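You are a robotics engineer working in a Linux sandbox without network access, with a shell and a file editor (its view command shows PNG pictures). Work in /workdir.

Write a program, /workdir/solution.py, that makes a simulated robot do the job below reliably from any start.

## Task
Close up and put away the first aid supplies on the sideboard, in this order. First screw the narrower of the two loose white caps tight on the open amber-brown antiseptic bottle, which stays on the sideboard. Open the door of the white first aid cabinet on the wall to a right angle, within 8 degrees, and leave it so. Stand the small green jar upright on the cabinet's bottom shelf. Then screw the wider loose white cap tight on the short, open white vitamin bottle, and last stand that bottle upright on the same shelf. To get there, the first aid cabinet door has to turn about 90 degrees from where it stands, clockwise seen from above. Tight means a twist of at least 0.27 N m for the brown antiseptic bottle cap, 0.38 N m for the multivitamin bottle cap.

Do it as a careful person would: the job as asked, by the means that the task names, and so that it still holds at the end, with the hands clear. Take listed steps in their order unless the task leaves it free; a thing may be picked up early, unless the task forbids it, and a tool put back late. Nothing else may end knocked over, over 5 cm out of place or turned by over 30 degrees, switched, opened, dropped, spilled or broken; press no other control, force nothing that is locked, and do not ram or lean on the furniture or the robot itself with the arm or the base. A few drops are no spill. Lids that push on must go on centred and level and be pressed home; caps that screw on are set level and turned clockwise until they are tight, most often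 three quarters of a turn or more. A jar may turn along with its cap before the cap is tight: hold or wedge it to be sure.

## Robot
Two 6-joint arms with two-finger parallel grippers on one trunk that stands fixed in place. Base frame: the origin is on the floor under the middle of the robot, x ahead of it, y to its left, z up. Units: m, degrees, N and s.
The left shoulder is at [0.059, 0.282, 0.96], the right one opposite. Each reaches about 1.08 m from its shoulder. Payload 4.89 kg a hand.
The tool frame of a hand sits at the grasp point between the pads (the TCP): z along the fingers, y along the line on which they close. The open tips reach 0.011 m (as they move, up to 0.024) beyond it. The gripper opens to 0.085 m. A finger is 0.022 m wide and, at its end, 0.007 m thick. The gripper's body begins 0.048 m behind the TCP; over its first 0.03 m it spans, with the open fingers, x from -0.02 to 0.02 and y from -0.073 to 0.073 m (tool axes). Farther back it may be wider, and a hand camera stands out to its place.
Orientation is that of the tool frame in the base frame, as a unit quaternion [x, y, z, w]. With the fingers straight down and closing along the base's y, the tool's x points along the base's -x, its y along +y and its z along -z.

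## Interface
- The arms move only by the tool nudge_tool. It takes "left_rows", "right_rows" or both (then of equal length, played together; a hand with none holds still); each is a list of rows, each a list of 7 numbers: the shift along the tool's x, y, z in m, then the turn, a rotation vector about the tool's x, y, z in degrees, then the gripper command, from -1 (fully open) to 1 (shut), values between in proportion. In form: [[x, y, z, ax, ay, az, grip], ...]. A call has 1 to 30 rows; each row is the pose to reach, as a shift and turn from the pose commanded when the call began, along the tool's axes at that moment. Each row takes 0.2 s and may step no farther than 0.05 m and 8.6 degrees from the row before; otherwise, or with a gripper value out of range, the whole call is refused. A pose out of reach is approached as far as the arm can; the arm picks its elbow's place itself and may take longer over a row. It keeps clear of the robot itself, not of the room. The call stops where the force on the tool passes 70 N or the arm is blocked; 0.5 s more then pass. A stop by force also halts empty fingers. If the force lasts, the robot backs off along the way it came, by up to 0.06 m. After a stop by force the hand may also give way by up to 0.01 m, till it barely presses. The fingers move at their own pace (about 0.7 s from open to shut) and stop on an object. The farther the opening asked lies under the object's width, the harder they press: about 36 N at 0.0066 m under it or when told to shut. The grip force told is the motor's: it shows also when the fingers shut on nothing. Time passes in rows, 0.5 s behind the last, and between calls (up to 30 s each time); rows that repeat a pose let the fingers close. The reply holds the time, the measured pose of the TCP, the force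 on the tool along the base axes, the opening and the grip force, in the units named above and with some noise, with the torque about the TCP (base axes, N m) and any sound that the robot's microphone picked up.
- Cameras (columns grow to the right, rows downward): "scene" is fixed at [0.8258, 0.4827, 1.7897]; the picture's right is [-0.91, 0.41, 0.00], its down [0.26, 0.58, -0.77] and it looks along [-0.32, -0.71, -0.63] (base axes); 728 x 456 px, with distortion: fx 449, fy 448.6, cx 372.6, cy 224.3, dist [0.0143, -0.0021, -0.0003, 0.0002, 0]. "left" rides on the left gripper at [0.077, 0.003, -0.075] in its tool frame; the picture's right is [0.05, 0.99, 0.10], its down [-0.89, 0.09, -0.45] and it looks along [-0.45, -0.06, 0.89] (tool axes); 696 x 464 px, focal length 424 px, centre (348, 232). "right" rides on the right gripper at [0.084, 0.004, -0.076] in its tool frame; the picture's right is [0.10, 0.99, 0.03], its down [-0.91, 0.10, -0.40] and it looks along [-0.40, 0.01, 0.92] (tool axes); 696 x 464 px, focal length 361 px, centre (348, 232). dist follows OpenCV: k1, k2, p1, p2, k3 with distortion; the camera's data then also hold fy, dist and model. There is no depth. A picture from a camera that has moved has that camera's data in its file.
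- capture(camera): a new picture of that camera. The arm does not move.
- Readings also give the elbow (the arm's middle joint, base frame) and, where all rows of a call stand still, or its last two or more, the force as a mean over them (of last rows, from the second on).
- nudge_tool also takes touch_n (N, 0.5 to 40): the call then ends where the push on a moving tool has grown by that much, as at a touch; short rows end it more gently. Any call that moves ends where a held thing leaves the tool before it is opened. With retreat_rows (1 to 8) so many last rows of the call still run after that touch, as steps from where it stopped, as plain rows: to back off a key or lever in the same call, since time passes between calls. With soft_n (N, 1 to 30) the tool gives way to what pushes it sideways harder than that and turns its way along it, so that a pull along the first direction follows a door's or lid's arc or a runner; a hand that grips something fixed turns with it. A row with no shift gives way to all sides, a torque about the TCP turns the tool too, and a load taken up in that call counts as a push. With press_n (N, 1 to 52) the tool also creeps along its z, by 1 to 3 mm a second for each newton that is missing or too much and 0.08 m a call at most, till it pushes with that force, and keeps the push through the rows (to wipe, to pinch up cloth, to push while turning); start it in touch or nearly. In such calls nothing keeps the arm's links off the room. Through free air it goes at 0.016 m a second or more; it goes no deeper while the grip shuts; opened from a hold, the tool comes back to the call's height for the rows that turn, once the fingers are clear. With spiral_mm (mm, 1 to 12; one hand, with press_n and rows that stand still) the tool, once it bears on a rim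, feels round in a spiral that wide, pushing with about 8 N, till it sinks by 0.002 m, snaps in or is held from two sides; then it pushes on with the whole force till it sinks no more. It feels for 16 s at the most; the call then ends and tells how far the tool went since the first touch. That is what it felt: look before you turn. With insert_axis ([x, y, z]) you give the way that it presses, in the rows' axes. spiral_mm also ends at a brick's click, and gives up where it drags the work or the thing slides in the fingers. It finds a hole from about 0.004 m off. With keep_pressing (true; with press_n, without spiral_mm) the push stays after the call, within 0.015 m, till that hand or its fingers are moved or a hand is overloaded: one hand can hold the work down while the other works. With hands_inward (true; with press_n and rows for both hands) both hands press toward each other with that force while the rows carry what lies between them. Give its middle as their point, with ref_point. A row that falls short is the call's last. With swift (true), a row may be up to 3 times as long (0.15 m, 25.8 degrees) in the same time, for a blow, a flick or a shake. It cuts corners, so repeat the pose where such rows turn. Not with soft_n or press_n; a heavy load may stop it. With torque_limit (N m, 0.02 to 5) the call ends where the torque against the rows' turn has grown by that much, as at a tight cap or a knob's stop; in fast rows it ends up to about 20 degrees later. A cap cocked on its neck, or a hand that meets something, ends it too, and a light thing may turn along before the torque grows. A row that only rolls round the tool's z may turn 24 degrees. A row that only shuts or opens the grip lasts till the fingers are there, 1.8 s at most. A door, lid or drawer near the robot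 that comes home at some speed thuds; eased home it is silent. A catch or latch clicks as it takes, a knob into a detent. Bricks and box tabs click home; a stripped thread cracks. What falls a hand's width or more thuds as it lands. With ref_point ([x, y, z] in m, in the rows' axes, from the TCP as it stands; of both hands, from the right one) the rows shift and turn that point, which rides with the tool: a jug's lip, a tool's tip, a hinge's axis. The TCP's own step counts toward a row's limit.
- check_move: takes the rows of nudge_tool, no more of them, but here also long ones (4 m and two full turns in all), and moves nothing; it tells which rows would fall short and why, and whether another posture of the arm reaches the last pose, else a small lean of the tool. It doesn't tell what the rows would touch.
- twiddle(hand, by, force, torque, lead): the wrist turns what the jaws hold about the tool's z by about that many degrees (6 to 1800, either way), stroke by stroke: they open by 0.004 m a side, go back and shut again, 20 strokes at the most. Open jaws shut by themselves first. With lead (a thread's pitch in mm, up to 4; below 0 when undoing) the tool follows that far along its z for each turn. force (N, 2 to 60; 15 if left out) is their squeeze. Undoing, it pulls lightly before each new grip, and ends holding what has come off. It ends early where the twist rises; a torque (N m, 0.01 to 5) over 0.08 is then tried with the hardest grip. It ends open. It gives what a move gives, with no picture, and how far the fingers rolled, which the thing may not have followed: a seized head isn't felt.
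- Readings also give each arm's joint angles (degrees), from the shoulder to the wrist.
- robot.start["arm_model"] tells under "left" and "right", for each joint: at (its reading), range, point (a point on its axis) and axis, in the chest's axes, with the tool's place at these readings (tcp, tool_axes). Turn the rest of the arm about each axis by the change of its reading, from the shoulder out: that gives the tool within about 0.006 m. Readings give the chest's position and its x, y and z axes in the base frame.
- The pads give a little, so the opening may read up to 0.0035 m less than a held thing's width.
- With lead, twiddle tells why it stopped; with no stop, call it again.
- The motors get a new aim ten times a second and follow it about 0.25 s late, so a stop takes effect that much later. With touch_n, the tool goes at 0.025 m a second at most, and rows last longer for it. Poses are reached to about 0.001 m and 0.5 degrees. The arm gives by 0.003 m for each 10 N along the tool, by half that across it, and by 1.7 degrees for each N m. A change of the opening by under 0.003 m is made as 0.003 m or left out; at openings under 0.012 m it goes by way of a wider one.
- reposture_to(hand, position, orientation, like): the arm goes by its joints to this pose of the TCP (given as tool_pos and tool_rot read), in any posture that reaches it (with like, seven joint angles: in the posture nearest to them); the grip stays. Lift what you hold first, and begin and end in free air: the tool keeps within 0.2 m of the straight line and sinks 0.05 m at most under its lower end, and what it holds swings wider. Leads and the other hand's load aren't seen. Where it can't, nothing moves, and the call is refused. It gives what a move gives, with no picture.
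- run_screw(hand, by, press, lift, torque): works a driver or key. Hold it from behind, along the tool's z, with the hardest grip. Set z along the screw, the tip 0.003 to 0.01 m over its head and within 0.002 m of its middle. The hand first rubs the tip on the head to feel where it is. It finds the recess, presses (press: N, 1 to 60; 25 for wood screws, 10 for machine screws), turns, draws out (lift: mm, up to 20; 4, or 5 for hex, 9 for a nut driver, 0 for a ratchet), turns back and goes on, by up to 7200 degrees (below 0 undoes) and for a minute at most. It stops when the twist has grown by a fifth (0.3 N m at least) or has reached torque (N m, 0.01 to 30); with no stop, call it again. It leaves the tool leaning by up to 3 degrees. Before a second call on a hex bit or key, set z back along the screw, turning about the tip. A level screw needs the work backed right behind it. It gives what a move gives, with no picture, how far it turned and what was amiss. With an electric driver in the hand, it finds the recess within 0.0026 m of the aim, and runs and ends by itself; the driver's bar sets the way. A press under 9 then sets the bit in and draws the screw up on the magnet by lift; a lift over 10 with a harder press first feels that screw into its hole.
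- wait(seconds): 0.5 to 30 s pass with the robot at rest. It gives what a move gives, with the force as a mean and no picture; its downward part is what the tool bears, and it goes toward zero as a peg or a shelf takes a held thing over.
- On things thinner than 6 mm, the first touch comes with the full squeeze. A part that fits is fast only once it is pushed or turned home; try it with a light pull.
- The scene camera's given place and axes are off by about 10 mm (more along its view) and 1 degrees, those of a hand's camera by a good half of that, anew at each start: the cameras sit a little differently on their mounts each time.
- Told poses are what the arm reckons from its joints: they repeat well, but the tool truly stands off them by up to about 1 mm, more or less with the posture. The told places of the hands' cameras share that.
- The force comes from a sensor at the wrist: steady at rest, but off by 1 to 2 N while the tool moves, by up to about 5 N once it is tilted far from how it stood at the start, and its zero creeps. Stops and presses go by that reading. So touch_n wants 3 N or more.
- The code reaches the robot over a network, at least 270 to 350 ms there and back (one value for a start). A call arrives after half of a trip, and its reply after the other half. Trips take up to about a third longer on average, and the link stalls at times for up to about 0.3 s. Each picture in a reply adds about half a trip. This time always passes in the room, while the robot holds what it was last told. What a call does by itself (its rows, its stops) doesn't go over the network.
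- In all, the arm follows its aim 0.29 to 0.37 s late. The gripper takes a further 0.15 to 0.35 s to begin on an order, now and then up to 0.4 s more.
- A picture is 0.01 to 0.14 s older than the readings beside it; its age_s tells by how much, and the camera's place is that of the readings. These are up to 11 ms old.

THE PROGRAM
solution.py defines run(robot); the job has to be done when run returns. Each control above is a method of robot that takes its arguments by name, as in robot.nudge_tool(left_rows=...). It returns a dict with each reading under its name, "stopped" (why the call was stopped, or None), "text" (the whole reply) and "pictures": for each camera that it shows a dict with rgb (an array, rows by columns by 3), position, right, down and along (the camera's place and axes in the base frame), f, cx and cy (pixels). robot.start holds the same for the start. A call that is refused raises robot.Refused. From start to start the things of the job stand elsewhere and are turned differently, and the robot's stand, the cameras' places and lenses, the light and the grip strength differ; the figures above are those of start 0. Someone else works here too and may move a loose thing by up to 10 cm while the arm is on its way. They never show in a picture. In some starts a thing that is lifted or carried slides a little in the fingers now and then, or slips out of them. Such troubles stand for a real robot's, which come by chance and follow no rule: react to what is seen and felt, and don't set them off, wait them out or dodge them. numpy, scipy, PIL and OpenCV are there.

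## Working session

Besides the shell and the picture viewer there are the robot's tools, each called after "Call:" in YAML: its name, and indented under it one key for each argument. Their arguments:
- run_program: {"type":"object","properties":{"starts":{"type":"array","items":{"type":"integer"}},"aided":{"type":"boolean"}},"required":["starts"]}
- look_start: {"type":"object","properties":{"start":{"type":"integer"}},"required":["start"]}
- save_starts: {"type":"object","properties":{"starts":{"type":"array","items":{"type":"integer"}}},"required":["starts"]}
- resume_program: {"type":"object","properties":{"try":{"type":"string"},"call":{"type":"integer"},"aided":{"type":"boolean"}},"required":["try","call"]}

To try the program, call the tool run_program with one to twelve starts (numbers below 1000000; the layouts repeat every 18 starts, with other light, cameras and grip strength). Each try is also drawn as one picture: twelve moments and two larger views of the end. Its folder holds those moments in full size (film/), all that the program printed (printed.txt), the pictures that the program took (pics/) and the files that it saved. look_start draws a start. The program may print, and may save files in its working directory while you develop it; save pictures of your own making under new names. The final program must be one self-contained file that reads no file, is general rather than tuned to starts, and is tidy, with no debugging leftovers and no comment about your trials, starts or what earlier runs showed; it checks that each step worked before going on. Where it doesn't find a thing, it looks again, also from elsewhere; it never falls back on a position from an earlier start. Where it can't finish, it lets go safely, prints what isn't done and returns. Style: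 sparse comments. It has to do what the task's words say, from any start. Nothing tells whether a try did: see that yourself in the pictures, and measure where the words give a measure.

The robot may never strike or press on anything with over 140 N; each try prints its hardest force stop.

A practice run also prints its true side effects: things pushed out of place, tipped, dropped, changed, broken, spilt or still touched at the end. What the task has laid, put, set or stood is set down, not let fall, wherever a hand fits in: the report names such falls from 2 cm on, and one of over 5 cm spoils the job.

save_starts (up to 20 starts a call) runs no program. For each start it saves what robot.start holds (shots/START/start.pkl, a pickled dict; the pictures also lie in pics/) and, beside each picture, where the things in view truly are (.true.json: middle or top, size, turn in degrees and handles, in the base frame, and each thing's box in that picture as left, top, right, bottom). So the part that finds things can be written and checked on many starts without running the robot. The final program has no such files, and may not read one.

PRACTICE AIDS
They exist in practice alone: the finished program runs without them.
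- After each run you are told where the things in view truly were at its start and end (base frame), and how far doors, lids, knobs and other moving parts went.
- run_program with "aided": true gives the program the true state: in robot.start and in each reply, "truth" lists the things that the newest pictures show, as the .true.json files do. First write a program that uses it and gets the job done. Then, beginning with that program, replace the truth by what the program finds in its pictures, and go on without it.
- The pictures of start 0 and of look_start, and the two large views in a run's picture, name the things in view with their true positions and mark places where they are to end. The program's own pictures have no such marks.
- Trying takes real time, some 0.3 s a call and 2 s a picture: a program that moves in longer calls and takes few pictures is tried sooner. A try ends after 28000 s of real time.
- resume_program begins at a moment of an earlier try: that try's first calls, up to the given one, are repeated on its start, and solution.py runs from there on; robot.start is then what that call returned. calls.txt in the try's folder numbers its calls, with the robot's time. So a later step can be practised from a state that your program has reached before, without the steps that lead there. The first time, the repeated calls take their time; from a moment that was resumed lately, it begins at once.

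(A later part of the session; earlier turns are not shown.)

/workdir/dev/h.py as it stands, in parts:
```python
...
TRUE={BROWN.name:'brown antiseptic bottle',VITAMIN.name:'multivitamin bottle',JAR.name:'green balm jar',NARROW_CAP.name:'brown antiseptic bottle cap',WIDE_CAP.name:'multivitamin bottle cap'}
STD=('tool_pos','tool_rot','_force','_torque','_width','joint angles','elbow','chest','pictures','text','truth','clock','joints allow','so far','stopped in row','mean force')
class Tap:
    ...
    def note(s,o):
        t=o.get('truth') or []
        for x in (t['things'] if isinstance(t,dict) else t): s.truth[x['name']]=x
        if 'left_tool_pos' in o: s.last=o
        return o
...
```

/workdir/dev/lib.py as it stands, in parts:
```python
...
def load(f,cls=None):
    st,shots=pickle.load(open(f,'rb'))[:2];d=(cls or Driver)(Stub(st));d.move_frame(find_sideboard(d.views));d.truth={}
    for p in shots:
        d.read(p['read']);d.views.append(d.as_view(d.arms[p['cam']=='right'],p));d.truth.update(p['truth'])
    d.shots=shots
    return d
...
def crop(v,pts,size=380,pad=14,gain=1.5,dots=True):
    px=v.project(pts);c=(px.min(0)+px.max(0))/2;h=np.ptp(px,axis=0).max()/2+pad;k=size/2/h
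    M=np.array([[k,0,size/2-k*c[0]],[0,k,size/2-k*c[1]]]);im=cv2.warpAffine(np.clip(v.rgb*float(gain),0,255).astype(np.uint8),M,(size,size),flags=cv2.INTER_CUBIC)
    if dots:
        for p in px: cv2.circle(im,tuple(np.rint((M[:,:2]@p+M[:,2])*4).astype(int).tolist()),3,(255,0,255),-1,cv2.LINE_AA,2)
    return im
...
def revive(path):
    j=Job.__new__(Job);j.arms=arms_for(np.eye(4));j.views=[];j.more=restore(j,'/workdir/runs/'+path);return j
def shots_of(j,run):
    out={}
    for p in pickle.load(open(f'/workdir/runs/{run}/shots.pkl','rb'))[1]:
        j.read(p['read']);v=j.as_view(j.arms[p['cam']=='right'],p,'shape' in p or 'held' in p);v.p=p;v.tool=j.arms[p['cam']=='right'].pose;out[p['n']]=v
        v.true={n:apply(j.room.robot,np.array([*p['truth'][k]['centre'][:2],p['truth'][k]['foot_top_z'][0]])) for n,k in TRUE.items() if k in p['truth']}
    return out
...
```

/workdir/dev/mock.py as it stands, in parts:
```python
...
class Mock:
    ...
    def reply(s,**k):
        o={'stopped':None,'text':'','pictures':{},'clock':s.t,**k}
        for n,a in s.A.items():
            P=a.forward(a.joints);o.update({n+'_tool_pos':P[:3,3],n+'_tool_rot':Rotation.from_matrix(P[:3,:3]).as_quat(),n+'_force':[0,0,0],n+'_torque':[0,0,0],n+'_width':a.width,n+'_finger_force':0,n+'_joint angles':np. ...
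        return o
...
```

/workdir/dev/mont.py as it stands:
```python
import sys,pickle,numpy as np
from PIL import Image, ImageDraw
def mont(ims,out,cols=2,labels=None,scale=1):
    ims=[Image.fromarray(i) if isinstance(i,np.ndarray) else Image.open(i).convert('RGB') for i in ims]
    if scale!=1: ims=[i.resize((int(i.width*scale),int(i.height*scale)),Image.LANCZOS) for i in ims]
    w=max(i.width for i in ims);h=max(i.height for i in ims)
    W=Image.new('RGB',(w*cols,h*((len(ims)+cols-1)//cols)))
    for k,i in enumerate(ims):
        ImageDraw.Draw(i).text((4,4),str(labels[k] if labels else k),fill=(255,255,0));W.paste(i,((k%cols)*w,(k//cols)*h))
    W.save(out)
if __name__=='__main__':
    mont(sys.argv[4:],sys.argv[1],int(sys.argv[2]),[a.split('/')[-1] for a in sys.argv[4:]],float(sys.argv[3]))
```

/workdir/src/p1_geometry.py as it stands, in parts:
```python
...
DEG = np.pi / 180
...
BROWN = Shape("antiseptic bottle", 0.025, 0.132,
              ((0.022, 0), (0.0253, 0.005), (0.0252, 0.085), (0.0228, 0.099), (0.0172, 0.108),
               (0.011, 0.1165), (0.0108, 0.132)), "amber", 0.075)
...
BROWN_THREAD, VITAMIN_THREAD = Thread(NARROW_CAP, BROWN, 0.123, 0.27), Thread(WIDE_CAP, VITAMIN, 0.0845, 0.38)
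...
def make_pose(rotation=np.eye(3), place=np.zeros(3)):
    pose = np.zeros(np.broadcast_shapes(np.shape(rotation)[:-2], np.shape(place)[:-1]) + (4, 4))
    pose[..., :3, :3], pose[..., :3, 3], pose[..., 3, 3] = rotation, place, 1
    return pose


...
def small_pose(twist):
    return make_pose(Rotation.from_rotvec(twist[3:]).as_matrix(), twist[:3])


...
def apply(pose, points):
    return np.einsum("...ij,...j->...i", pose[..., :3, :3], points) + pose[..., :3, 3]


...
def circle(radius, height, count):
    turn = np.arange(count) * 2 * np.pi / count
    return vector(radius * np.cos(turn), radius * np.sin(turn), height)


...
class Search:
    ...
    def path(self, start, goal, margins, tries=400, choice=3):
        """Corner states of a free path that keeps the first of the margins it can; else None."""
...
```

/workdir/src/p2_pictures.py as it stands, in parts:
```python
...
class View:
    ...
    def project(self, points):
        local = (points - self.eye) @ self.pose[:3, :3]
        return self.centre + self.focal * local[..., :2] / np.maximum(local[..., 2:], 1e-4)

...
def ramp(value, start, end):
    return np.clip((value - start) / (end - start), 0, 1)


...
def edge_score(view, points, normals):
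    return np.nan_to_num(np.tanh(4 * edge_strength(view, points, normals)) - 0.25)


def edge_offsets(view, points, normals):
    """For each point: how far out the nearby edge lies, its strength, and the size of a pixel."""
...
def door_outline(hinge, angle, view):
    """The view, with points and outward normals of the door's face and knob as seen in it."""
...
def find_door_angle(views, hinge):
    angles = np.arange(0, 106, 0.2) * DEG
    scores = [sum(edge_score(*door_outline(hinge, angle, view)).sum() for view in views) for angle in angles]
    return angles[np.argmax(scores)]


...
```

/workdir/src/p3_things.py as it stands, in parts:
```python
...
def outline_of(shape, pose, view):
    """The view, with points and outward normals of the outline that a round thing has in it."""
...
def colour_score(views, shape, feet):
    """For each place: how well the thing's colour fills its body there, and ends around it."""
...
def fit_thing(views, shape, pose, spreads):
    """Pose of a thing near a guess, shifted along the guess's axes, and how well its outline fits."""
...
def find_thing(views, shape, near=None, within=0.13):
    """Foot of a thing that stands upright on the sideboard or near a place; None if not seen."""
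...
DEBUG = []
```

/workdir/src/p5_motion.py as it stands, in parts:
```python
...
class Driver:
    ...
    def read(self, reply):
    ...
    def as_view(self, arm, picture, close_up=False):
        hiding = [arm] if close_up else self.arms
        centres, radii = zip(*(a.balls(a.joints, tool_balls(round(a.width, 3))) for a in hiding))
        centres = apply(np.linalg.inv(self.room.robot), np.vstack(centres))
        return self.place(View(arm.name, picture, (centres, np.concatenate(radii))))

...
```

Call:
run_program:
  starts: [6,10,11,12,13,14,15,16,17,0]
  aided: true

```text
start 6: the program ran to its end; ended at 672 s after 182 calls; force stops 0; side effects: antiseptic bottle was pushed out of place; picture: runs/024_start6/film.png
truly, at the start (base frame, m): brown antiseptic bottle middle [0.718, 0.515, 0.873], turned -124.0 degrees; first aid cabinet door middle [0.661, 0.541, 1.357], turned to 0.0 degrees (shut 0.0, open 105.0); green balm jar middle [0.482, 0.54, 0.832], turned 129.0 degrees; multivitamin bottle middle [0.5, 0.364, 0.855], turned 74.0 degrees
truly, at the end (base frame, m): brown antiseptic bottle middle [0.686, 0.329, 0.873], turned -166.0 degrees; first aid cabinet door middle [0.661, 0.541, 1.357], turned to 0.0 degrees (shut 0.0, open 105.0); green balm jar middle [0.482, 0.54, 0.832], turned 129.0 degrees; multivitamin bottle middle [0.5, 0.364, 0.855], turned 74.0 degrees; brown antiseptic bottle cap middle [0.686, 0.329, 0.934], turned -35.0 degrees; multivitamin bottle cap middle [0.609, 0.361, 0.816], turned 135.0 degrees; balm jar lid middle [0.482, 0.54, 0.854], turned 129.0 degrees
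truly, parts that move: first aid cabinet door turns from 0 (shut) to 105 (open) degrees: 0 at the start, 0 to 0 on the way, 0 at the end; kitchen scale tare button slides from 0 (shut) to 2 (open) mm: -0 at the start, -0 to -0 on the way, -0 at the end; surface cleaner bottle trigger turns from 0 (shut) to 20 (open) degrees: -0 at the start, -0 to -0 on the way, -0 at the end; second socket switch turns from -7 (shut) to 7 (open) degrees: 7 at the start, 7 to 7 on the way, 7 at the end
TROUBLE # 92 the right arm took another posture than planned
TROUBLE # 116 the antiseptic bottle is not to be seen
TROUBLE # 138 the antiseptic bottle is not to be seen
TROUBLE # 160 the antiseptic bottle is not to be seen
TROUBLE # 182 the antiseptic bottle is not to be seen
<run_path>.Trouble: the antiseptic bottle is not to be seen

FAILED 2 cpu 81

start 10: the program ran to its end; ended at 971 s after 269 calls; force stops 0; side effects: none; picture: runs/024_start10/film.png
truly, at the start (base frame, m): brown antiseptic bottle middle [0.574, 0.656, 0.874], turned -99.0 degrees; first aid cabinet door middle [0.63, 0.618, 1.357], turned to 0.0 degrees (shut 0.0, open 105.0); green balm jar middle [0.402, 0.61, 0.833], turned 143.0 degrees; multivitamin bottle middle [0.503, 0.48, 0.856], turned 45.0 degrees
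truly, at the end (base frame, m): brown antiseptic bottle middle [0.574, 0.657, 0.874], turned -100.0 degrees; first aid cabinet door middle [0.374, 0.609, 1.357], turned to 91.0 degrees (shut 0.0, open 105.0); green balm jar middle [0.73, 0.583, 1.165], turned 32.0 degrees; bottom first aid cabinet shelf top [0.681, 0.67, 1.14], turned -45.0 degrees; multivitamin bottle middle [0.665, 0.658, 1.188], turned 55.0 degrees
truly, parts that move: first aid cabinet door turns from 0 (shut) to 105 (open) degrees: 0 at the start, 0 to 91 on the way, 91 at the end; kitchen scale tare button slides from 0 (shut) to 2 (open) mm: -0 at the start, -0 to -0 on the way, -0 at the end; surface cleaner bottle trigger turns from 0 (shut) to 20 (open) degrees: -0 at the start, -0 to -0 on the way, -0 at the end; top sideboard drawer slides from 0 (shut) to 308 (open) mm: 0 at the start, 0 to 0 on the way, 0 at the end; right sideboard door turns from 0 (shut) to 108 (open) degrees: 0 at the start, 0 to 0 on the way, 0 at the end
DONE 9 cpu 124

start 11: the program ran to its end; ended at 755 s after 218 calls; force stops 10, the hardest at 116 N; side effects: none; picture: runs/024_start11/film.png
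truly, at the start (base frame, m): brown antiseptic bottle middle [0.805, 0.063, 0.859], turned -22.0 degrees; first aid cabinet door middle [0.815, -0.075, 1.343], turned to 0.0 degrees (shut 0.0, open 105.0); green balm jar middle [0.68, 0.047, 0.818], turned 82.0 degrees; multivitamin bottle middle [0.71, -0.073, 0.841], turned -47.0 degrees
truly, at the end (base frame, m): brown antiseptic bottle middle [0.803, 0.062, 0.859], turned -28.0 degrees; first aid cabinet door middle [0.646, 0.155, 1.343], turned to 105.0 degrees (shut 0.0, open 105.0); green balm jar middle [0.68, 0.047, 0.818], turned 82.0 degrees; bottom first aid cabinet shelf top [0.888, -0.079, 1.125], turned -94.0 degrees; multivitamin bottle middle [0.71, -0.073, 0.841], turned -47.0 degrees; vitamin D bottle middle [0.888, -0.079, 1.323], turned -95.0 degrees; vitamin D bottle cap middle [0.888, -0.079, 1.365], turned -95.0 degrees; cold relief box middle [0.883, -0.16, 1.455], turned -96.0 degrees; vitamin D bottle middle [0.895, 0.029, 1.323], turned -92.0 degrees; paracetamol box middle [0.893, 0.003, 1.455], turned -94.0 degrees; box of plasters middle [0.895, 0.029, 1.178], turned -92.0 degrees; lid middle [0.904, -0.093, 0.923], turned -153.0 degrees
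truly, parts that move: first aid cabinet door turns from 0 (shut) to 105 (open) degrees: 0 at the start, 0 to 105 on the way, 105 at the end; kitchen scale tare button slides from 0 (shut) to 2 (open) mm: -0 at the start, -0 to -0 on the way, -0 at the end; surface cleaner bottle trigger turns from 0 (shut) to 20 (open) degrees: -0 at the start, -0 to -0 on the way, -0 at the end; top sideboard drawer slides from 0 (shut) to 308 (open) mm: 0 at the start, 0 to 0 on the way, 0 at the end
75 N', 'stops so far': '9, the hardest at 116 N'}
# 193 nudge_tool {'hardest press of base, trunk or arm so far': '75 N', 'stops so far': '9, the hardest at 116 N'}
# 194 nudge_tool {'hardest press of base, trunk or arm so far': '75 N', 'stops so far': '9, the hardest at 116 N'}
# 196 nudge_tool {'hardest press of base, trunk or arm so far': '75 N', 'stops so far': '9, the hardest at 116 N'}
# 198 nudge_tool {'hardest press of base, trunk or arm so far': '75 N', 'stops so far': '9, the hardest at 116 N'}
# 200 nudge_tool {'hardest press of base, trunk or arm so far': '75 N', 'stops so far': '9, the hardest at 116 N'}
# 202 nudge_tool {'hardest press of base, trunk or arm so far': '75 N', 'stops so far': '9, the hardest at 116 N'}
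# 203 nudge_tool {'hardest press of base, trunk or arm so far': '75 N', 'stops so far': '9, the hardest at 116 N'}
# 205 nudge_tool {'hardest press of base, trunk or arm so far': '75 N', 'stops so far': '9, the hardest at 116 N'}
# 207 nudge_tool {'stopped': 'stopped in row 12 (right hand): the force on the tool passed its limit at 91 N (the readings are from after the stop)', 'hardest p
# 208 nudge_tool {'stopped': 'stopped in row 4 (right hand): the force on the tool passed its limit at 113 N (the readings are from after the stop)', 'hardest p
# 209 nudge_tool {'stopped': 'stopped in row 4 (right hand): the force on the tool passed its limit at 111 N (the readings are from after the stop)', 'hardest p
# 210 nudge_tool {'hardest press of base, trunk or arm so far': '75 N', 'stops so far': '12, the hardest at 116 N'}
# 212 nudge_tool {'hardest press of base, trunk or arm so far': '75 N', 'stops so far': '12, the hardest at 116 N'}
# 213 nudge_tool {'hardest press of base, trunk or arm so far': '75 N', 'stops so far': '12, the hardest at 116 N'}
# 214 nudge_tool {'hardest press of base, trunk or arm so far': '75 N', 'stops so far': '12, the hardest at 116 N'}
# 215 nudge_tool {'hardest press of base, trunk or arm so far': '75 N', 'stops so far': '12, the hardest at 116 N'}
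# 216 nudge_tool {'hardest press of base, trunk or arm so far': '75 N', 'stops so far': '12, the hardest at 116 N'}
# 217 nudge_tool {'hardest press of base, trunk or arm so far': '75 N', 'stops so far': '12, the hardest at 116 N'}
# 218 nudge_tool {'hardest press of base, trunk or arm so far': '75 N', 'stops so far': '12, the hardest at 116 N'}
TROUBLE # 218 the left hand has missed the knob
<run_path>.Trouble: the left hand has missed the knob

FAILED 4 cpu 76

start 12: the program ran to its end; ended at 611 s after 188 calls; force stops 0; side effects: none; picture: runs/024_start12/film.png
truly, at the start (base frame, m): brown antiseptic bottle middle [0.825, 0.081, 0.865], turned 75.0 degrees; first aid cabinet door middle [0.833, -0.114, 1.349], turned to 0.0 degrees (shut 0.0, open 105.0); green balm jar middle [0.699, 0.028, 0.824], turned 79.0 degrees; multivitamin bottle middle [0.618, 0.061, 0.847], turned 21.0 degrees
truly, at the end (base frame, m): brown antiseptic bottle middle [0.825, 0.08, 0.865], turned 69.0 degrees; first aid cabinet door middle [0.666, 0.083, 1.349], turned to 91.6 degrees (shut 0.0, open 105.0); green balm jar middle [0.877, -0.117, 1.156], turned 5.0 degrees; bottom first aid cabinet shelf top [0.905, -0.122, 1.131], turned -97.0 degrees; multivitamin bottle middle [0.871, -0.199, 1.179], turned 14.0 degrees
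truly, parts that move: first aid cabinet door turns from 0 (shut) to 105 (open) degrees: 0 at the start, 0 to 91.6 on the way, 91.6 at the end; kitchen scale tare button slides from 0 (shut) to 2 (open) mm: -0 at the start, -0 to -0 on the way, -0 at the end; surface cleaner bottle trigger turns from 0 (shut) to 20 (open) degrees: -0 at the start, -0 to -0 on the way, -0 at the end; top sideboard drawer slides from 0 (shut) to 308 (open) mm: 0 at the start, 0 to 0 on the way, 0 at the end
DONE 9 cpu 81

start 13: the program ran to its end; ended at 629 s after 189 calls; force stops 0; side effects: none; picture: runs/024_start13/film.png
truly, at the start (base frame, m): brown antiseptic bottle middle [0.818, 0.018, 0.871], turned -98.0 degrees; first aid cabinet door middle [0.851, -0.1, 1.354], turned to 0.0 degrees (shut 0.0, open 105.0); green balm jar middle [0.723, 0.023, 0.83], turned 100.0 degrees; multivitamin bottle middle [0.636, -0.104, 0.853], turned -142.0 degrees
truly, at the end (base frame, m): brown antiseptic bottle middle [0.818, 0.016, 0.871], turned -100.0 degrees; first aid cabinet door middle [0.674, 0.087, 1.354], turned to 91.5 degrees (shut 0.0, open 105.0); green balm jar middle [0.89, -0.191, 1.162], turned 101.0 degrees; bottom first aid cabinet shelf top [0.924, -0.104, 1.137], turned -93.0 degrees; multivitamin bottle middle [0.896, -0.1, 1.185], turned -138.0 degrees
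truly, parts that move: first aid cabinet door turns from 0 (shut) to 105 (open) degrees: 0 at the start, 0 to 91.5 on the way, 91.5 at the end; kitchen scale tare button slides from 0 (shut) to 2 (open) mm: -0 at the start, -0 to -0 on the way, -0 at the end; surface cleaner bottle trigger turns from 0 (shut) to 20 (open) degrees: -0 at the start, -0 to -0 on the way, -0 at the end; right sideboard door turns from 0 (shut) to 108 (open) degrees: 0 at the start, 0 to 0 on the way, 0 at the end
DONE 9 cpu 74

start 14: the program ran to its end; ended at 618 s after 188 calls; force stops 0; side effects: none; picture: runs/024_start14/film.png
truly, at the start (base frame, m): brown antiseptic bottle middle [0.829, 0.068, 0.862], turned -175.0 degrees; first aid cabinet door middle [0.817, -0.148, 1.345], turned to 0.0 degrees (shut 0.0, open 105.0); green balm jar middle [0.685, 0.0, 0.821], turned 76.0 degrees; multivitamin bottle middle [0.64, -0.147, 0.844], turned -38.0 degrees
truly, at the end (base frame, m): brown antiseptic bottle middle [0.83, 0.068, 0.862], turned -175.0 degrees; first aid cabinet door middle [0.651, 0.05, 1.345], turned to 91.6 degrees (shut 0.0, open 105.0); green balm jar middle [0.864, -0.158, 1.153], turned 66.0 degrees; bottom first aid cabinet shelf top [0.89, -0.155, 1.128], turned -97.0 degrees; multivitamin bottle middle [0.856, -0.24, 1.176], turned -29.0 degrees
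truly, parts that move: first aid cabinet door turns from 0 (shut) to 105 (open) degrees: 0 at the start, 0 to 91.6 on the way, 91.6 at the end; kitchen scale tare button slides from 0 (shut) to 2 (open) mm: -0 at the start, -0 to -0 on the way, -0 at the end; surface cleaner bottle trigger turns from 0 (shut) to 20 (open) degrees: -0 at the start, -0 to -0 on the way, -0 at the end; right sideboard door turns from 0 (shut) to 108 (open) degrees: 0 at the start, 0 to 0 on the way, 0 at the end
DONE 9 cpu 81

start 15: the program ran to its end; ended at 588 s after 180 calls; force stops 0; side effects: none; picture: runs/024_start15/film.png
truly, at the start (base frame, m): brown antiseptic bottle middle [0.823, 0.173, 0.872], turned -75.0 degrees; first aid cabinet door middle [0.89, -0.069, 1.356], turned to 0.0 degrees (shut 0.0, open 105.0); green balm jar middle [0.738, 0.088, 0.831], turned 72.0 degrees; multivitamin bottle middle [0.684, -0.217, 0.854], turned -14.0 degrees
truly, at the end (base frame, m): brown antiseptic bottle middle [0.825, 0.173, 0.872], turned -71.0 degrees; first aid cabinet door middle [0.715, 0.12, 1.356], turned to 91.2 degrees (shut 0.0, open 105.0); green balm jar middle [0.935, -0.063, 1.163], turned 94.0 degrees; bottom first aid cabinet shelf top [0.963, -0.073, 1.138], turned -94.0 degrees; multivitamin bottle middle [0.936, -0.153, 1.186], turned 7.0 degrees
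truly, parts that move: first aid cabinet door turns from 0 (shut) to 105 (open) degrees: 0 at the start, 0 to 91.2 on the way, 91.2 at the end; kitchen scale tare button slides from 0 (shut) to 2 (open) mm: -0 at the start, -0 to -0 on the way, -0 at the end; surface cleaner bottle trigger turns from 0 (shut) to 20 (open) degrees: -0 at the start, -0 to -0 on the way, -0 at the end; right sideboard door turns from 0 (shut) to 108 (open) degrees: 0 at the start, 0 to 0 on the way, 0 at the end
DONE 9 cpu 73

start 16: the program ran to its end; ended at 644 s after 193 calls; force stops 0; side effects: none; picture: runs/024_start16/film.png
truly, at the start (base frame, m): brown antiseptic bottle middle [0.82, 0.174, 0.861], turned 102.0 degrees; first aid cabinet door middle [0.827, -0.061, 1.345], turned to 0.0 degrees (shut 0.0, open 105.0); green balm jar middle [0.671, 0.061, 0.82], turned 90.0 degrees; multivitamin bottle middle [0.713, -0.265, 0.843], turned 134.0 degrees
truly, at the end (base frame, m): brown antiseptic bottle middle [0.825, 0.177, 0.861], turned 100.0 degrees; first aid cabinet door middle [0.632, 0.109, 1.345], turned to 92.0 degrees (shut 0.0, open 105.0); green balm jar middle [0.877, -0.068, 1.152], turned 96.0 degrees; bottom first aid cabinet shelf top [0.9, -0.058, 1.127], turned -88.0 degrees; multivitamin bottle middle [0.882, -0.145, 1.175], turned 151.0 degrees
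truly, parts that move: first aid cabinet door turns from 0 (shut) to 105 (open) degrees: 0 at the start, 0 to 92 on the way, 92 at the end; kitchen scale tare button slides from 0 (shut) to 2 (open) mm: -0 at the start, -0 to -0 on the way, -0 at the end; surface cleaner bottle trigger turns from 0 (shut) to 20 (open) degrees: -0 at the start, -0 to -0 on the way, -0 at the end; top sideboard drawer slides from 0 (shut) to 308 (open) mm: 0 at the start, 0 to 0 on the way, 0 at the end; right sideboard door turns from 0 (shut) to 108 (open) degrees: 0 at the start, 0 to 0 on the way, 0 at the end
DONE 9 cpu 88

start 17: the program ran to its end; ended at 728 s after 227 calls; force stops 0; side effects: none; picture: runs/024_start17/film.png
truly, at the start (base frame, m): brown antiseptic bottle middle [0.914, -0.272, 0.87], turned -56.0 degrees; first aid cabinet door middle [0.85, -0.126, 1.354], turned to 0.0 degrees (shut 0.0, open 105.0); green balm jar middle [0.705, 0.036, 0.829], turned 89.0 degrees; multivitamin bottle middle [0.678, -0.044, 0.852], turned 74.0 degrees
truly, at the end (base frame, m): brown antiseptic bottle middle [0.913, -0.271, 0.87], turned -60.0 degrees; first aid cabinet door middle [0.68, 0.07, 1.354], turned to 92.5 degrees (shut 0.0, open 105.0); green balm jar middle [0.888, -0.21, 1.161], turned 45.0 degrees; bottom first aid cabinet shelf top [0.923, -0.132, 1.136], turned -95.0 degrees; multivitamin bottle middle [0.902, -0.122, 1.184], turned 78.0 degrees
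truly, parts that move: first aid cabinet door turns from 0 (shut) to 105 (open) degrees: 0 at the start, 0 to 92.5 on the way, 92.5 at the end; kitchen scale tare button slides from 0 (shut) to 2 (open) mm: -0 at the start, -0 to -0 on the way, -0 at the end; surface cleaner bottle trigger turns from 0 (shut) to 20 (open) degrees: -0 at the start, -0 to -0 on the way, -0 at the end; right sideboard door turns from 0 (shut) to 108 (open) degrees: 0 at the start, 0 to 0 on the way, 0 at the end
DONE 9 cpu 86

start 0: the program ran to its end; ended at 954 s after 269 calls; force stops 1, the hardest at 96 N; side effects: none; picture: runs/024_start0/film.png
truly, at the start (base frame, m): brown antiseptic bottle middle [0.723, -0.474, 0.866], turned -115.0 degrees; first aid cabinet door middle [0.687, -0.572, 1.35], turned to 0.0 degrees (shut 0.0, open 105.0); green balm jar middle [0.66, -0.35, 0.825], turned 37.0 degrees; multivitamin bottle middle [0.433, -0.542, 0.848], turned -169.0 degrees
truly, at the end (base frame, m): brown antiseptic bottle middle [0.725, -0.474, 0.866], turned -118.0 degrees; first aid cabinet door middle [0.647, -0.321, 1.35], turned to 90.3 degrees (shut 0.0, open 105.0)
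truly, parts that move: first aid cabinet door turns from 0 (shut) to 105 (open) degrees: 0 at the start, 0 to 102 on the way, 90.3 at the end; surface cleaner bottle trigger turns from 0 (shut) to 20 (open) degrees: -0 at the start, -0 to -0 on the way, -0 at the end; right sideboard door turns from 0 (shut) to 108 (open) degrees: 0 at the start, 0 to 0 on the way, 0 at the end
# 223 nudge_tool {'the right forearm leant on something, up to 5 N': ''}
TROUBLE # 227 the right hand has missed the knob
# 246 nudge_tool {'stopped': 'stopped in row 12 (right hand): the force on the tool passed its limit at 96 N (the readings are from after the stop)', 'stops so 
# 247 nudge_tool {'stops so far': '1, the hardest at 96 N'}
# 249 nudge_tool {'stops so far': '1, the hardest at 96 N'}
# 251 nudge_tool {'stops so far': '1, the hardest at 96 N'}
# 253 nudge_tool {'stops so far': '1, the hardest at 96 N'}
# 255 nudge_tool {'stops so far': '1, the hardest at 96 N'}
# 257 nudge_tool {'stops so far': '1, the hardest at 96 N'}
# 258 nudge_tool {'stops so far': '1, the hardest at 96 N'}
# 259 nudge_tool {'stops so far': '1, the hardest at 96 N'}
# 260 nudge_tool {'stops so far': '1, the hardest at 96 N'}
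# 261 nudge_tool {'stops so far': '1, the hardest at 96 N'}
# 262 nudge_tool {'stops so far': '1, the hardest at 96 N'}
# 263 nudge_tool {'stops so far': '1, the hardest at 96 N'}
# 264 nudge_tool {'stops so far': '1, the hardest at 96 N'}
# 265 nudge_tool {'stops so far': '1, the hardest at 96 N'}
# 266 nudge_tool {'stops so far': '1, the hardest at 96 N'}
# 267 nudge_tool {'stops so far': '1, the hardest at 96 N'}
# 268 nudge_tool {'stops so far': '1, the hardest at 96 N'}
DONE 9 cpu 126
```

```bash
cd /workdir && sed -i "s/'joints allow',/'joints allow','so far',/" dev/h.py && for s in 11 0; do echo == $s; grep -E 'angle|swing|TROUBLE|clasp|stopped|leant|kept k' runs/024_start$s/log.txt | cut -c1-130 | head -n 22; done; echo == 6; tail -n +8 runs/024_start6/log.txt | grep -v -E '^ |kept t' | cut -c1-230 | head -n 22; grep -h -E 'angle|shelf' runs/024_start1[02-7]/log.txt | tr '\n' ';'
```

```text
== 11
kept k0 call 23 t 68
kept k1 call 82 t 277
kept k2 call 82 t 277
kept k3 call 82 t 277
swing left (1, 1) False [[0.0, 0.0], [91.0, 56.0]]
angle 0.6 [-0.76 -0.04 0.5 ]
swing left (1, 1) False [[1.0, 0.0], [91.0, 56.0]]
# 98 nudge_tool {'stopped': 'stopped in row 2 (left hand): the arm was blocked (forearm on something outside)', 'the left forearm 
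TROUBLE # 98 stopped in row 2 (left hand): the arm was blocked (forearm on something outside); the commanded pose is now the measu
# 112 nudge_tool {'stopped': 'stopped in row 13 (right hand): the force on the tool passed its limit at 85 N (the readings are fro
# 113 nudge_tool {'stopped': 'stopped in row 4 (right hand): the force on the tool passed its limit at 95 N (the readings are from
# 114 nudge_tool {'stopped': 'stopped in row 4 (right hand): the force on the tool passed its limit at 116 N (the readings are fro
# 115 nudge_tool {'stopped': 'stopped in row 3 (right hand): the force on the tool passed its limit at 86 N (the readings are from
# 116 nudge_tool {'stopped': 'stopped in row 4 (right hand): the force on the tool passed its limit at 88 N (the readings are from
# 117 nudge_tool {'stopped': 'stopped in row 3 (right hand): the force on the tool passed its limit at 100 N (the readings are fro
angle 33.8 [-0.76 -0.04 0.5 ]
swing left (1, 1) False [[34.0, 0.0], [91.0, 56.0]]
angle 0.0 [-0.76 -0.04 0.5 ]
swing left (1, 1) False [[0.0, 0.0], [91.0, 56.0]]
# 135 nudge_tool {'the left forearm leant on something, up to 19 N': '', 'stops so far': '7, the hardest at 116 N'}
# 136 nudge_tool {'stopped': 'stopped in row 3 (left hand): the arm was blocked (forearm on something outside)', 'the left forearm
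TROUBLE # 136 stopped in row 3 (left hand): the arm was blocked (forearm on something outside); the commanded pose is now the meas
== 0
kept k0 call 24 t 76
kept k1 call 87 t 291
kept k2 call 102 t 335
kept k3 call 102 t 335
swing right (-1, -1) False [[0.0, -49.0], [91.0, 56.0]]
angle 92.4 [-0.75 -0.05 0.5 ]
kept k4 call 119 t 424
kept k5 call 123 t 445
kept k6 call 144 t 514
kept k7 call 195 t 692
kept k8 call 217 t 766
angle 2.4 [-0.61 -0.09 0.49]
swing right (-1, -1) False [[2.0, -49.0], [91.0, 56.0]]
# 223 nudge_tool {'the right forearm leant on something, up to 5 N': ''}
clasp 0.0191 0.032
TROUBLE # 227 the right hand has missed the knob
# 246 nudge_tool {'stopped': 'stopped in row 12 (right hand): the force on the tool passed its limit at 96 N (the readings are fro
angle 99.2 [-0.7 -0.08 0.51]
swing left (1, 1) False [[99.0, 49.0], [91.0, 49.0]]
angle 89.8 [-0.74 -0.22 0.48]
kept k9 call 269 t 953
== 6
sight #39 antiseptic bottle agr 0.70 wood 0.00 off [ 0.7 -1.5 0. ] err [ 0.3 -1.2 -0.1] 0
sight #45 antiseptic bottle agr 0.79 wood 0.00 off [ 0.7 -0.1 0. ] err [ 0.4 0.2 -0.1] 0
sight #50 narrow cap agr 0.86 wood 0.00 off [0.1 0.5 0. ] err [ 0.6 0.7 -0.1] 0
held # 53 [ 0.3 0.1 -0.2] 0 0.0305
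held # 57 [-0.4 0.1 -0.6] 0 0.0305
sight #58 antiseptic bottle agr 0.63 wood 0.83 off [-0.2 0.5 0. ] err [-0.3 0.8 -0.1] 0
sight #58 narrow cap agr 0.61 wood 0.83 off [ 0. 0.3 -0.5] err [0.4 0.1 0.1] 0
touch [-0.2 -0. 0. ]
sight #64 narrow cap agr 0.79 wood 0.14 off [-0.6 -0.5 0. ] err [-0.2 -0.3 -0.1] 0
tight 453 0.1198 0.72
kept k1 call 90 t 322
plan l(-1, 1) p30+ y-20>10 [-0.11 0.19] d0.19
TROUBLE # 92 the right arm took another posture than planned
things [('gree', [-279, 361, 0], np.float64(0.5)), ('vita', [-377, 214, 0], np.float64(0.4)), ('wide', [-295, 142, 0], np.float64(0.3))]
TROUBLE # 116 the antiseptic bottle is not to be seen
things [('gree', [-279, 361, 0], np.float64(0.5)), ('vita', [-377, 214, 0], np.float64(0.2)), ('wide', [-295, 142, 0], np.float64(0.2))]
TROUBLE # 138 the antiseptic bottle is not to be seen
things [('gree', [-279, 361, 0], np.float64(0.4)), ('vita', [-377, 214, 0], np.float64(0.3)), ('wide', [-295, 142, 0], np.float64(0.3))]
TROUBLE # 160 the antiseptic bottle is not to be seen
things [('gree', [-279, 361, 0], np.float64(0.5)), ('vita', [-377, 214, 0], np.float64(0.3)), ('wide', [-295, 142, 0], np.float64(0.3))]
TROUBLE # 182 the antiseptic bottle is not to be seen
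Traceback (most recent call last):
angle 58.4 [-0.74 -0.05 0.5 ];angle 91.2 [-0.74 -0.04 0.5 ];shelf [-0.49 0.2 0.44] [(np.float64(-0.112), np.float64(-0.074)), (np.float64(-0.068), np.float64(-0.036))];angle 91.0 [-0.74 -0.04 0.5 ];angle 91.2 [-0.74 -0.03 0.5 ];shelf [-0.49 0.2 0.44] [(np.float64(-0.114), np.float64(-0.074)), (np.float64(-0.042), np.float64(-0.002))];angle 91.4 [-0.75 -0.04 0.5 ];angle 91.6 [-0.76 -0. 0.51];shelf [-0.5 0.2 0.44] [(np.float64(-0.112), np.float64(-0.072)), (np.float64(-0.068), np.float64(-0.034))];angle 91.6 [-0.77 0. 0.51];angle 91.8 [-0.76 -0.02 0.49];shelf [-0.5 0.2 0.44] [(np.float64(-0.112), np.float64(-0.034))];angle 91.8 [-0.75 -0.02 0.5 ];angle 91.4 [-0.76 -0.04 0.5 ];shelf [-0.5 0.2 0.44] [(np.float64(-0.114), np.float64(-0.036))];angle 91.4 [-0.76 -0.04 0.5 ];angle 92.8 [-0.77 0.02 0.5 ];shelf [-0.49 0.2 0.43] [(np.float64(-0.112), np.float64(-0.034))];angle 92.8 [-0.77 0.03 0.47];angle 92.4 [-0.77 -0.03 0.49];shelf [-0.5 0.19 0.44] [(np.float64(-0.334), np.float64(-0.33)), (np.float64(-0.11), np.float64(-0.034)), (np.float64(-0.022), np.float64(-0.002))];angle 92.4 [-0.77 -0.03 0.51];
```

```bash
cd /workdir && cat > dev/t22.py <<'E'
from lib import *
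import re
def door_views():
    out=[]
    for run in sorted(os.listdir('/workdir/runs')):
        if run[:3] in('019','024') or int(run[:3])>24:
            if not os.path.exists(f'/workdir/runs/{run}/k0.pkl'): continue
            j=revive(run+'/k0.pkl')
            for p in pickle.load(open(f'/workdir/runs/{run}/shots.pkl','rb'))[1]:
                e=apply(j.room.robot,np.array(p['position']));al=j.room.robot[:3,:3]@p['along']
                if p['n']>30 and e[0]<-.55 and e[2]>.4 and abs(al[2])<.3 and 'shape' not in p and 'held' not in p and p['truth']:
                    j.read(p['read']);v=j.as_view(j.arms[p['cam']=='right'],p);out.append((run,p['n'],v,j.room.hinge,p['truth']['first aid cabinet door']['now']))
    return out
if __name__=='__main__':
  ims=[]
  for run,n,v,h,t in door_views():
    a=find_door_angle([v],h)/DEG
    if abs(a-t)>1.5:
        print(run,n,t,a.round(1))
        if len(ims)<4 and (len(ims)<1 or '11' not in run or len(ims)<3):
            im=np.clip(v.rgb*1.3,0,255).astype(np.uint8).copy()
            for ang,c in((t,(0,255,0)),(a,(255,0,0))):
                for p in v.project(door_outline(h,ang*DEG,v)[1])[::3]: cv2.circle(im,tuple(np.clip(p,-999,999).astype(int).tolist()),2,c,-1)
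            ims.append(im)
  mont(ims,'/workdir/view/a.png',2,None,.8)
E
python3 dev/t22.py; python3 - <<'E'
import pickle,numpy as np
R=pickle.load(open('/workdir/runs/024_start6/rec.pkl','rb'))
for n in (89,90,91,92): k,a,o=R[n];print(n,k,{x:(len(v) if 'rows' in x else np.round(v,2).tolist() if x!='hand' else v) for x,v in a.items()},o['right_joint angles'])
E
```

```text
019_start7 114 28.8 32.2
024_start0 220 92.4 2.4
024_start11 95 91.8 0.6
024_start11 133 91.6 0.0
89 nudge_tool {'right_rows': 1} [29.6, 81.3, 0.0, 40.9, 189.3, 32.7, 160.3]
90 nudge_tool {'right_rows': 8} [25.1, 72.6, 0.0, 57.8, 194.5, 28.6, 156.7]
91 nudge_tool {'right_rows': 24} [26.9, 4.8, 0.0, 81.6, 127.8, 63.1, 69.2]
92 nudge_tool {'right_rows': 24} [66.2, -42.5, 0.0, 99.6, 56.8, 90.6, 6.8]
```

View /workdir/view/a.png

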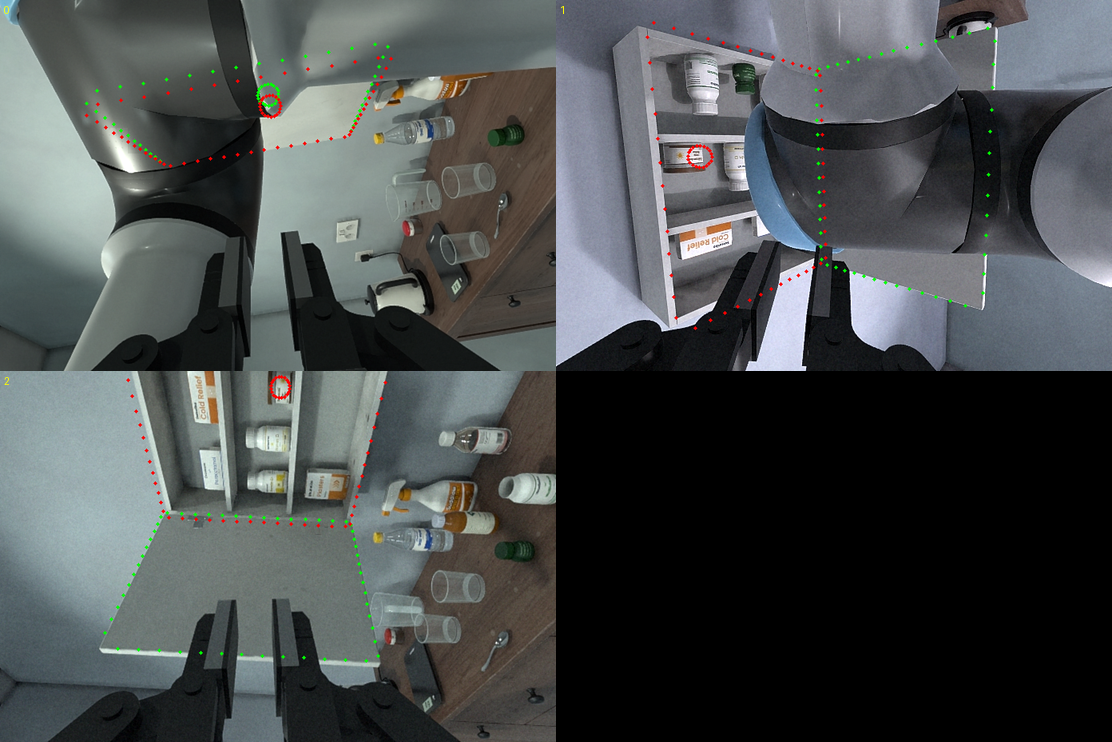

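```bash
cd /workdir && cat > dev/t23.py <<'E'
from t22 import *
def agree(v,h,a):
    _,p,n=door_outline(h,a,v);off,st,pix=edge_offsets(v,p[:120],n[:120]);return (ramp(np.nan_to_num(st),.03,.1)*(np.abs(off)<2.5*pix)).sum()/(np.isfinite(st).sum()+10),np.isfinite(st).sum()
A=np.arange(0,106,.2)*DEG;o=[]
for run,n,v,h,t in door_views():
    sc=np.array([edge_score(*door_outline(h,a,v))[:120].sum() for a in A]);near=np.abs(A/DEG-t)<6;far=~near&(A>8*DEG)
    a,b=A[near][sc[near].argmax()],A[far][sc[far].argmax()];o.append(f"{a/DEG-t:.1f}/{agree(v,h,a)[0]:.2f}/{agree(v,h,b)[0]:.2f}/{agree(v,h,a)[1]}")
print(' '.join(o))
for run in('024_start6','024_start10','024_start12'):
    R=pickle.load(open(f'/workdir/runs/{run}/rec.pkl','rb'));st=pickle.load(open(f'/workdir/runs/{run}/shots.pkl','rb'))[0]
    P=lambda o,h:make_pose(Rotation.from_quat(o[h+'_tool_rot']).as_matrix(),o[h+'_tool_pos']);cmd={h:P(st,h) for h in('left','right')};o_=[]
    for n,(k,a,o) in R.items():
        for h in cmd:
            if h+'_rows' in a:
                r=np.array(a[h+'_rows'][-1]);cmd[h]=cmd[h]@small_pose(np.r_[r[:3],r[3:6]*DEG]);e=np.linalg.norm(cmd[h][:3,3]-P(o,h)[:3,3])*1e3
                if o['stopped'] or 'press_n' in a: cmd[h]=P(o,h)
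                elif e>2.5: o_.append(f'{n}{h[0]}:{e:.0f}')
            if a.get('hand')==h: cmd[h]=P(o,h)
    print(run,' '.join(o_[:40]))
j=revive('024_start6/t116.pkl');V=shots_of(j,'024_start6');vs=[v for n,v in V.items() if 92<n<=116];f=vs[-1].true[BROWN.name]
for sh in(BROWN,BROWN_THREAD.closed):
    DEBUG.clear();find_thing(vs,sh);print(DEBUG[0][:2],colour_score(vs,sh,f[None]),fit_thing(vs,sh,make_pose(place=f),(.004,.004,0))[1],[colour_score([v],sh,f[None])[0].round(2)[0] for v in vs])
mont([crop(v,outline_of(BROWN,make_pose(place=f),v)[1],200,dots=False) for v in vs],'/workdir/view/a.png',4,None,1)
E
cd dev; python3 t23.py 2>&1 | sed 's/np.float64//g'
```

```text
0.2/0.85/0.28/101 0.3/0.89/0.21/88 0.3/0.89/0.17/105 0.1/0.88/0.29/94 -1.4/0.65/0.46/19 0.0/0.78/0.32/55 0.4/0.85/0.17/106 -0.1/0.90/0.24/103 0.0/0.86/0.27/103 2.0/0.65/0.31/45 0.5/0.72/0.34/29 -0.5/0.66/0.00/44 0.4/0.73/0.18/120 0.2/0.81/0.24/102 0.0/0.81/0.13/103 0.6/0.85/0.17/97 0.0/0.88/0.16/120 0.6/0.85/0.17/101 -0.4/0.89/0.16/96 -0.2/0.85/0.16/97 0.1/0.86/0.17/105 0.1/0.85/0.18/104 0.2/0.90/0.25/103 0.2/0.90/0.16/103 0.2/0.88/0.24/105 0.2/0.89/0.23/105 0.8/0.84/0.19/105 0.8/0.85/0.21/103 -0.1/0.90/0.21/105 -0.1/0.89/0.22/105
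024_start6 41l:6 42l:6 44r:3 46r:3 47r:3 48l:3 89r:3 90r:3 91r:7 92r:13 93l:14 94l:14 95r:13 96l:9 97l:12 99l:9 101l:7 103l:6 105l:13 106l:14 107r:9 108r:4 110r:4 111r:5 113r:7 115r:7 117r:14 118l:8 119l:12 121l:7 123l:8 125l:5 127l:11 128l:14 129r:9 130r:4 132r:5 133r:5 135r:8 137r:6
024_start10 31l:3 34l:3 55l:3 57l:3 58l:3 60l:3 61l:3 62l:3 65l:3 94r:3 96r:3 127l:5 128l:5 132r:3 134r:3 140r:3 142r:3 143r:3 191l:4 192l:10 193l:10 195l:10 196l:10 198l:10 199l:9 202l:10 228r:5 263l:3 264l:4
024_start12 34l:3 36l:4 37l:4 39l:4 40l:3 41l:3 44l:3 72l:4 86l:3 87l:5 88l:5 89l:3 90l:3 91l:4 119l:3 121l:4 123l:4 124l:4 126l:4 131r:3 132r:4 134r:4 135r:4 137r:5 138r:5 141r:4 181r:3 187r:6
[((0.39512171894044357), ((-0.2566156960198536), (0.0683211403223707), (0.0))), ((0.21436759722938145), ((-0.2523914308946732), (0.06567948802356918), (0.0)))] (array([0.7183]), array([0.934])) 0.5487139829655283 [(0.0), (0.7), (0.69), (0.36), (0.55), (0.46), (0.0), (0.68)]
[((0.4821415878477442), ((-0.2565428725849426), (0.06836731678321677), (0.0))), ((0.46992185431081346), ((-0.256582872803082), (0.06851370668742444), (0.0)))] (array([0.652]), array([0.9185])) 0.7200410427777445 [(0.0), (0.63), (0.65), (0.36), (0.51), (0.37), (0.0), (0.64)]
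```

View /workdir/view/a.png

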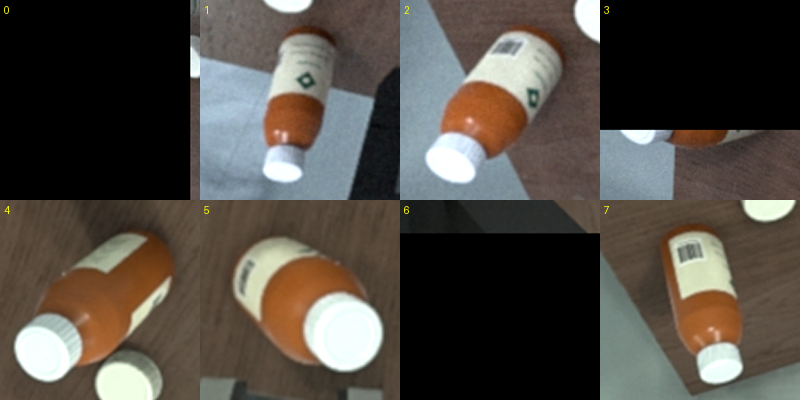

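```bash
cd /workdir/dev && cat > t24.py <<'E'
from lib import *
P=lambda o,h:make_pose(Rotation.from_quat(o[h+'_tool_rot']).as_matrix(),o[h+'_tool_pos'])
def d(A,B): return np.linalg.norm(A[:3,3]-B[:3,3])*1e3,Rotation.from_matrix(A[:3,:3].T@B[:3,:3]).magnitude()/DEG
rows=[]
for run in sorted(glob.glob('/workdir/runs/024_start*')):
    R=pickle.load(open(f'{run}/rec.pkl','rb'));last={}
    for n,(k,a,o) in R.items():
        for h in('left','right'):
            if h+'_rows' in a:
                r=np.array(a[h+'_rows']);T=small_pose(np.r_[r[-1,:3],r[-1,3:6]*DEG]);M=P(o,h);bad=o['stopped'] or 'press_n' in a
                sp=np.linalg.norm(r[-1,:3]-r[-2,:3])*1e3+np.linalg.norm(r[-1,3:6]-r[-2,3:6])*5 if len(r)>1 else 0
                if h in last:
                    C0,M0,sp0,f0=last[h]
                    if not bad and C0 is not None: rows.append((*d(C0,M0),*d(C0@T,M),*d(M0@T,M),sp0,sp,f0,len(r),int(run.split('start')[1]),n))
                    last[h]=(None if bad else M0@T,M,sp,np.linalg.norm(o[h+'_force']))
                else: last[h]=(None,M,sp,0)
            elif a.get('hand')==h: last[h]=(None,P(o,h),0,0)
X=np.array(rows);np.set_printoptions(precision=1)
for name,m in(('prev fast, now still',(X[:,6]>15)&(X[:,7]<1)),('prev slow end',(X[:,6]<15)&(X[:,6]>0)&(X[:,7]<15)),('prev still',(X[:,6]==0)&(X[:,7]<15)),('now fast',X[:,7]>15)):
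    print(name,m.sum(),'median',np.median(X[m,:6],0),'p95',np.percentile(X[m,:6],95,0),'max',X[m,:6].max(0))
print(X[np.argsort(-X[:,0])[:10]]);print(X[np.argsort(-X[:,4]*(X[:,7]<15))[:6]])
E
python3 t24.py
```

```text
prev fast, now still 155 median [0.8 0.3 1.  0.3 1.  0.3] p95 [2.3 0.6 3.5 0.5 2.3 0.6] max [5.7 1.  5.9 1.2 3.8 0.7]
prev slow end 195 median [0.6 0.2 0.7 0.3 0.5 0.2] p95 [4.4 0.7 5.2 0.7 3.4 0.6] max [ 8.5  1.1 10.7  1.9  8.5  1.6]
prev still 757 median [0.5 0.3 0.7 0.3 0.6 0.3] p95 [1.9 0.9 2.4 1.1 1.6 0.7] max [28.5  6.3 22.   6.3 12.4  6.3]
now fast 213 median [0.6 0.2 1.3 0.3 1.  0.3] p95 [3.  0.5 3.4 0.7 2.7 0.6] max [7.1 0.9 9.8 1.4 5.9 1.4]
[[ 28.5   4.4  10.8   2.   12.4   6.3   0.    0.   47.5  16.   11.  182. ]
 [ 12.4   6.3  13.4   6.3   0.7   0.2   0.    0.    1.6   7.   11.  183. ]
 [  8.7   2.8  22.    2.9   1.7   0.3   0.    0.    1.7  26.   11.  212. ]
 [  8.5   0.5   8.7   0.5   1.    0.2   1.5   0.   21.6   1.   17.  112. ]
 [  8.2   0.4   8.2   1.9   1.1   1.6   1.5   0.   10.6   1.   15.   85. ]
 [  7.1   0.8   8.4   0.7   1.2   0.3   1.7  39.4   3.   18.   17.  114. ]
 [  6.9   0.3   8.7   0.3   3.3   0.2  11.5   1.5  16.6  21.    0.  112. ]
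 [  5.7   0.2   4.7   0.5   1.1   0.4   1.5   0.   14.6   1.   13.   88. ]
 [  5.7   0.5   5.9   0.3   2.2   0.3  62.2   0.    3.1  23.   10.  193. ]
 [  5.3   0.5   5.8   0.9   1.    0.4   1.5   0.    8.3   1.   16.   92. ]]
[[ 28.5   4.4  10.8   2.   12.4   6.3   0.    0.   47.5  16.   11.  182. ]
 [  2.4   0.9   8.4   0.6   8.5   0.5  11.5   1.5   8.   21.   17.  111. ]
 [  4.3   0.7  10.7   0.4   8.2   0.4  11.5   1.5   3.8  21.   15.   84. ]
 [  1.    0.2   6.9   0.8   7.1   0.8   0.    1.7   3.    8.   17.  113. ]
 [  2.7   1.1   5.1   1.3   6.9   0.3  11.6  11.5   3.1  21.    0.  111. ]
 [  1.6   1.    4.6   0.9   5.7   0.2  11.5   1.5   8.2  21.   13.   87. ]]
```

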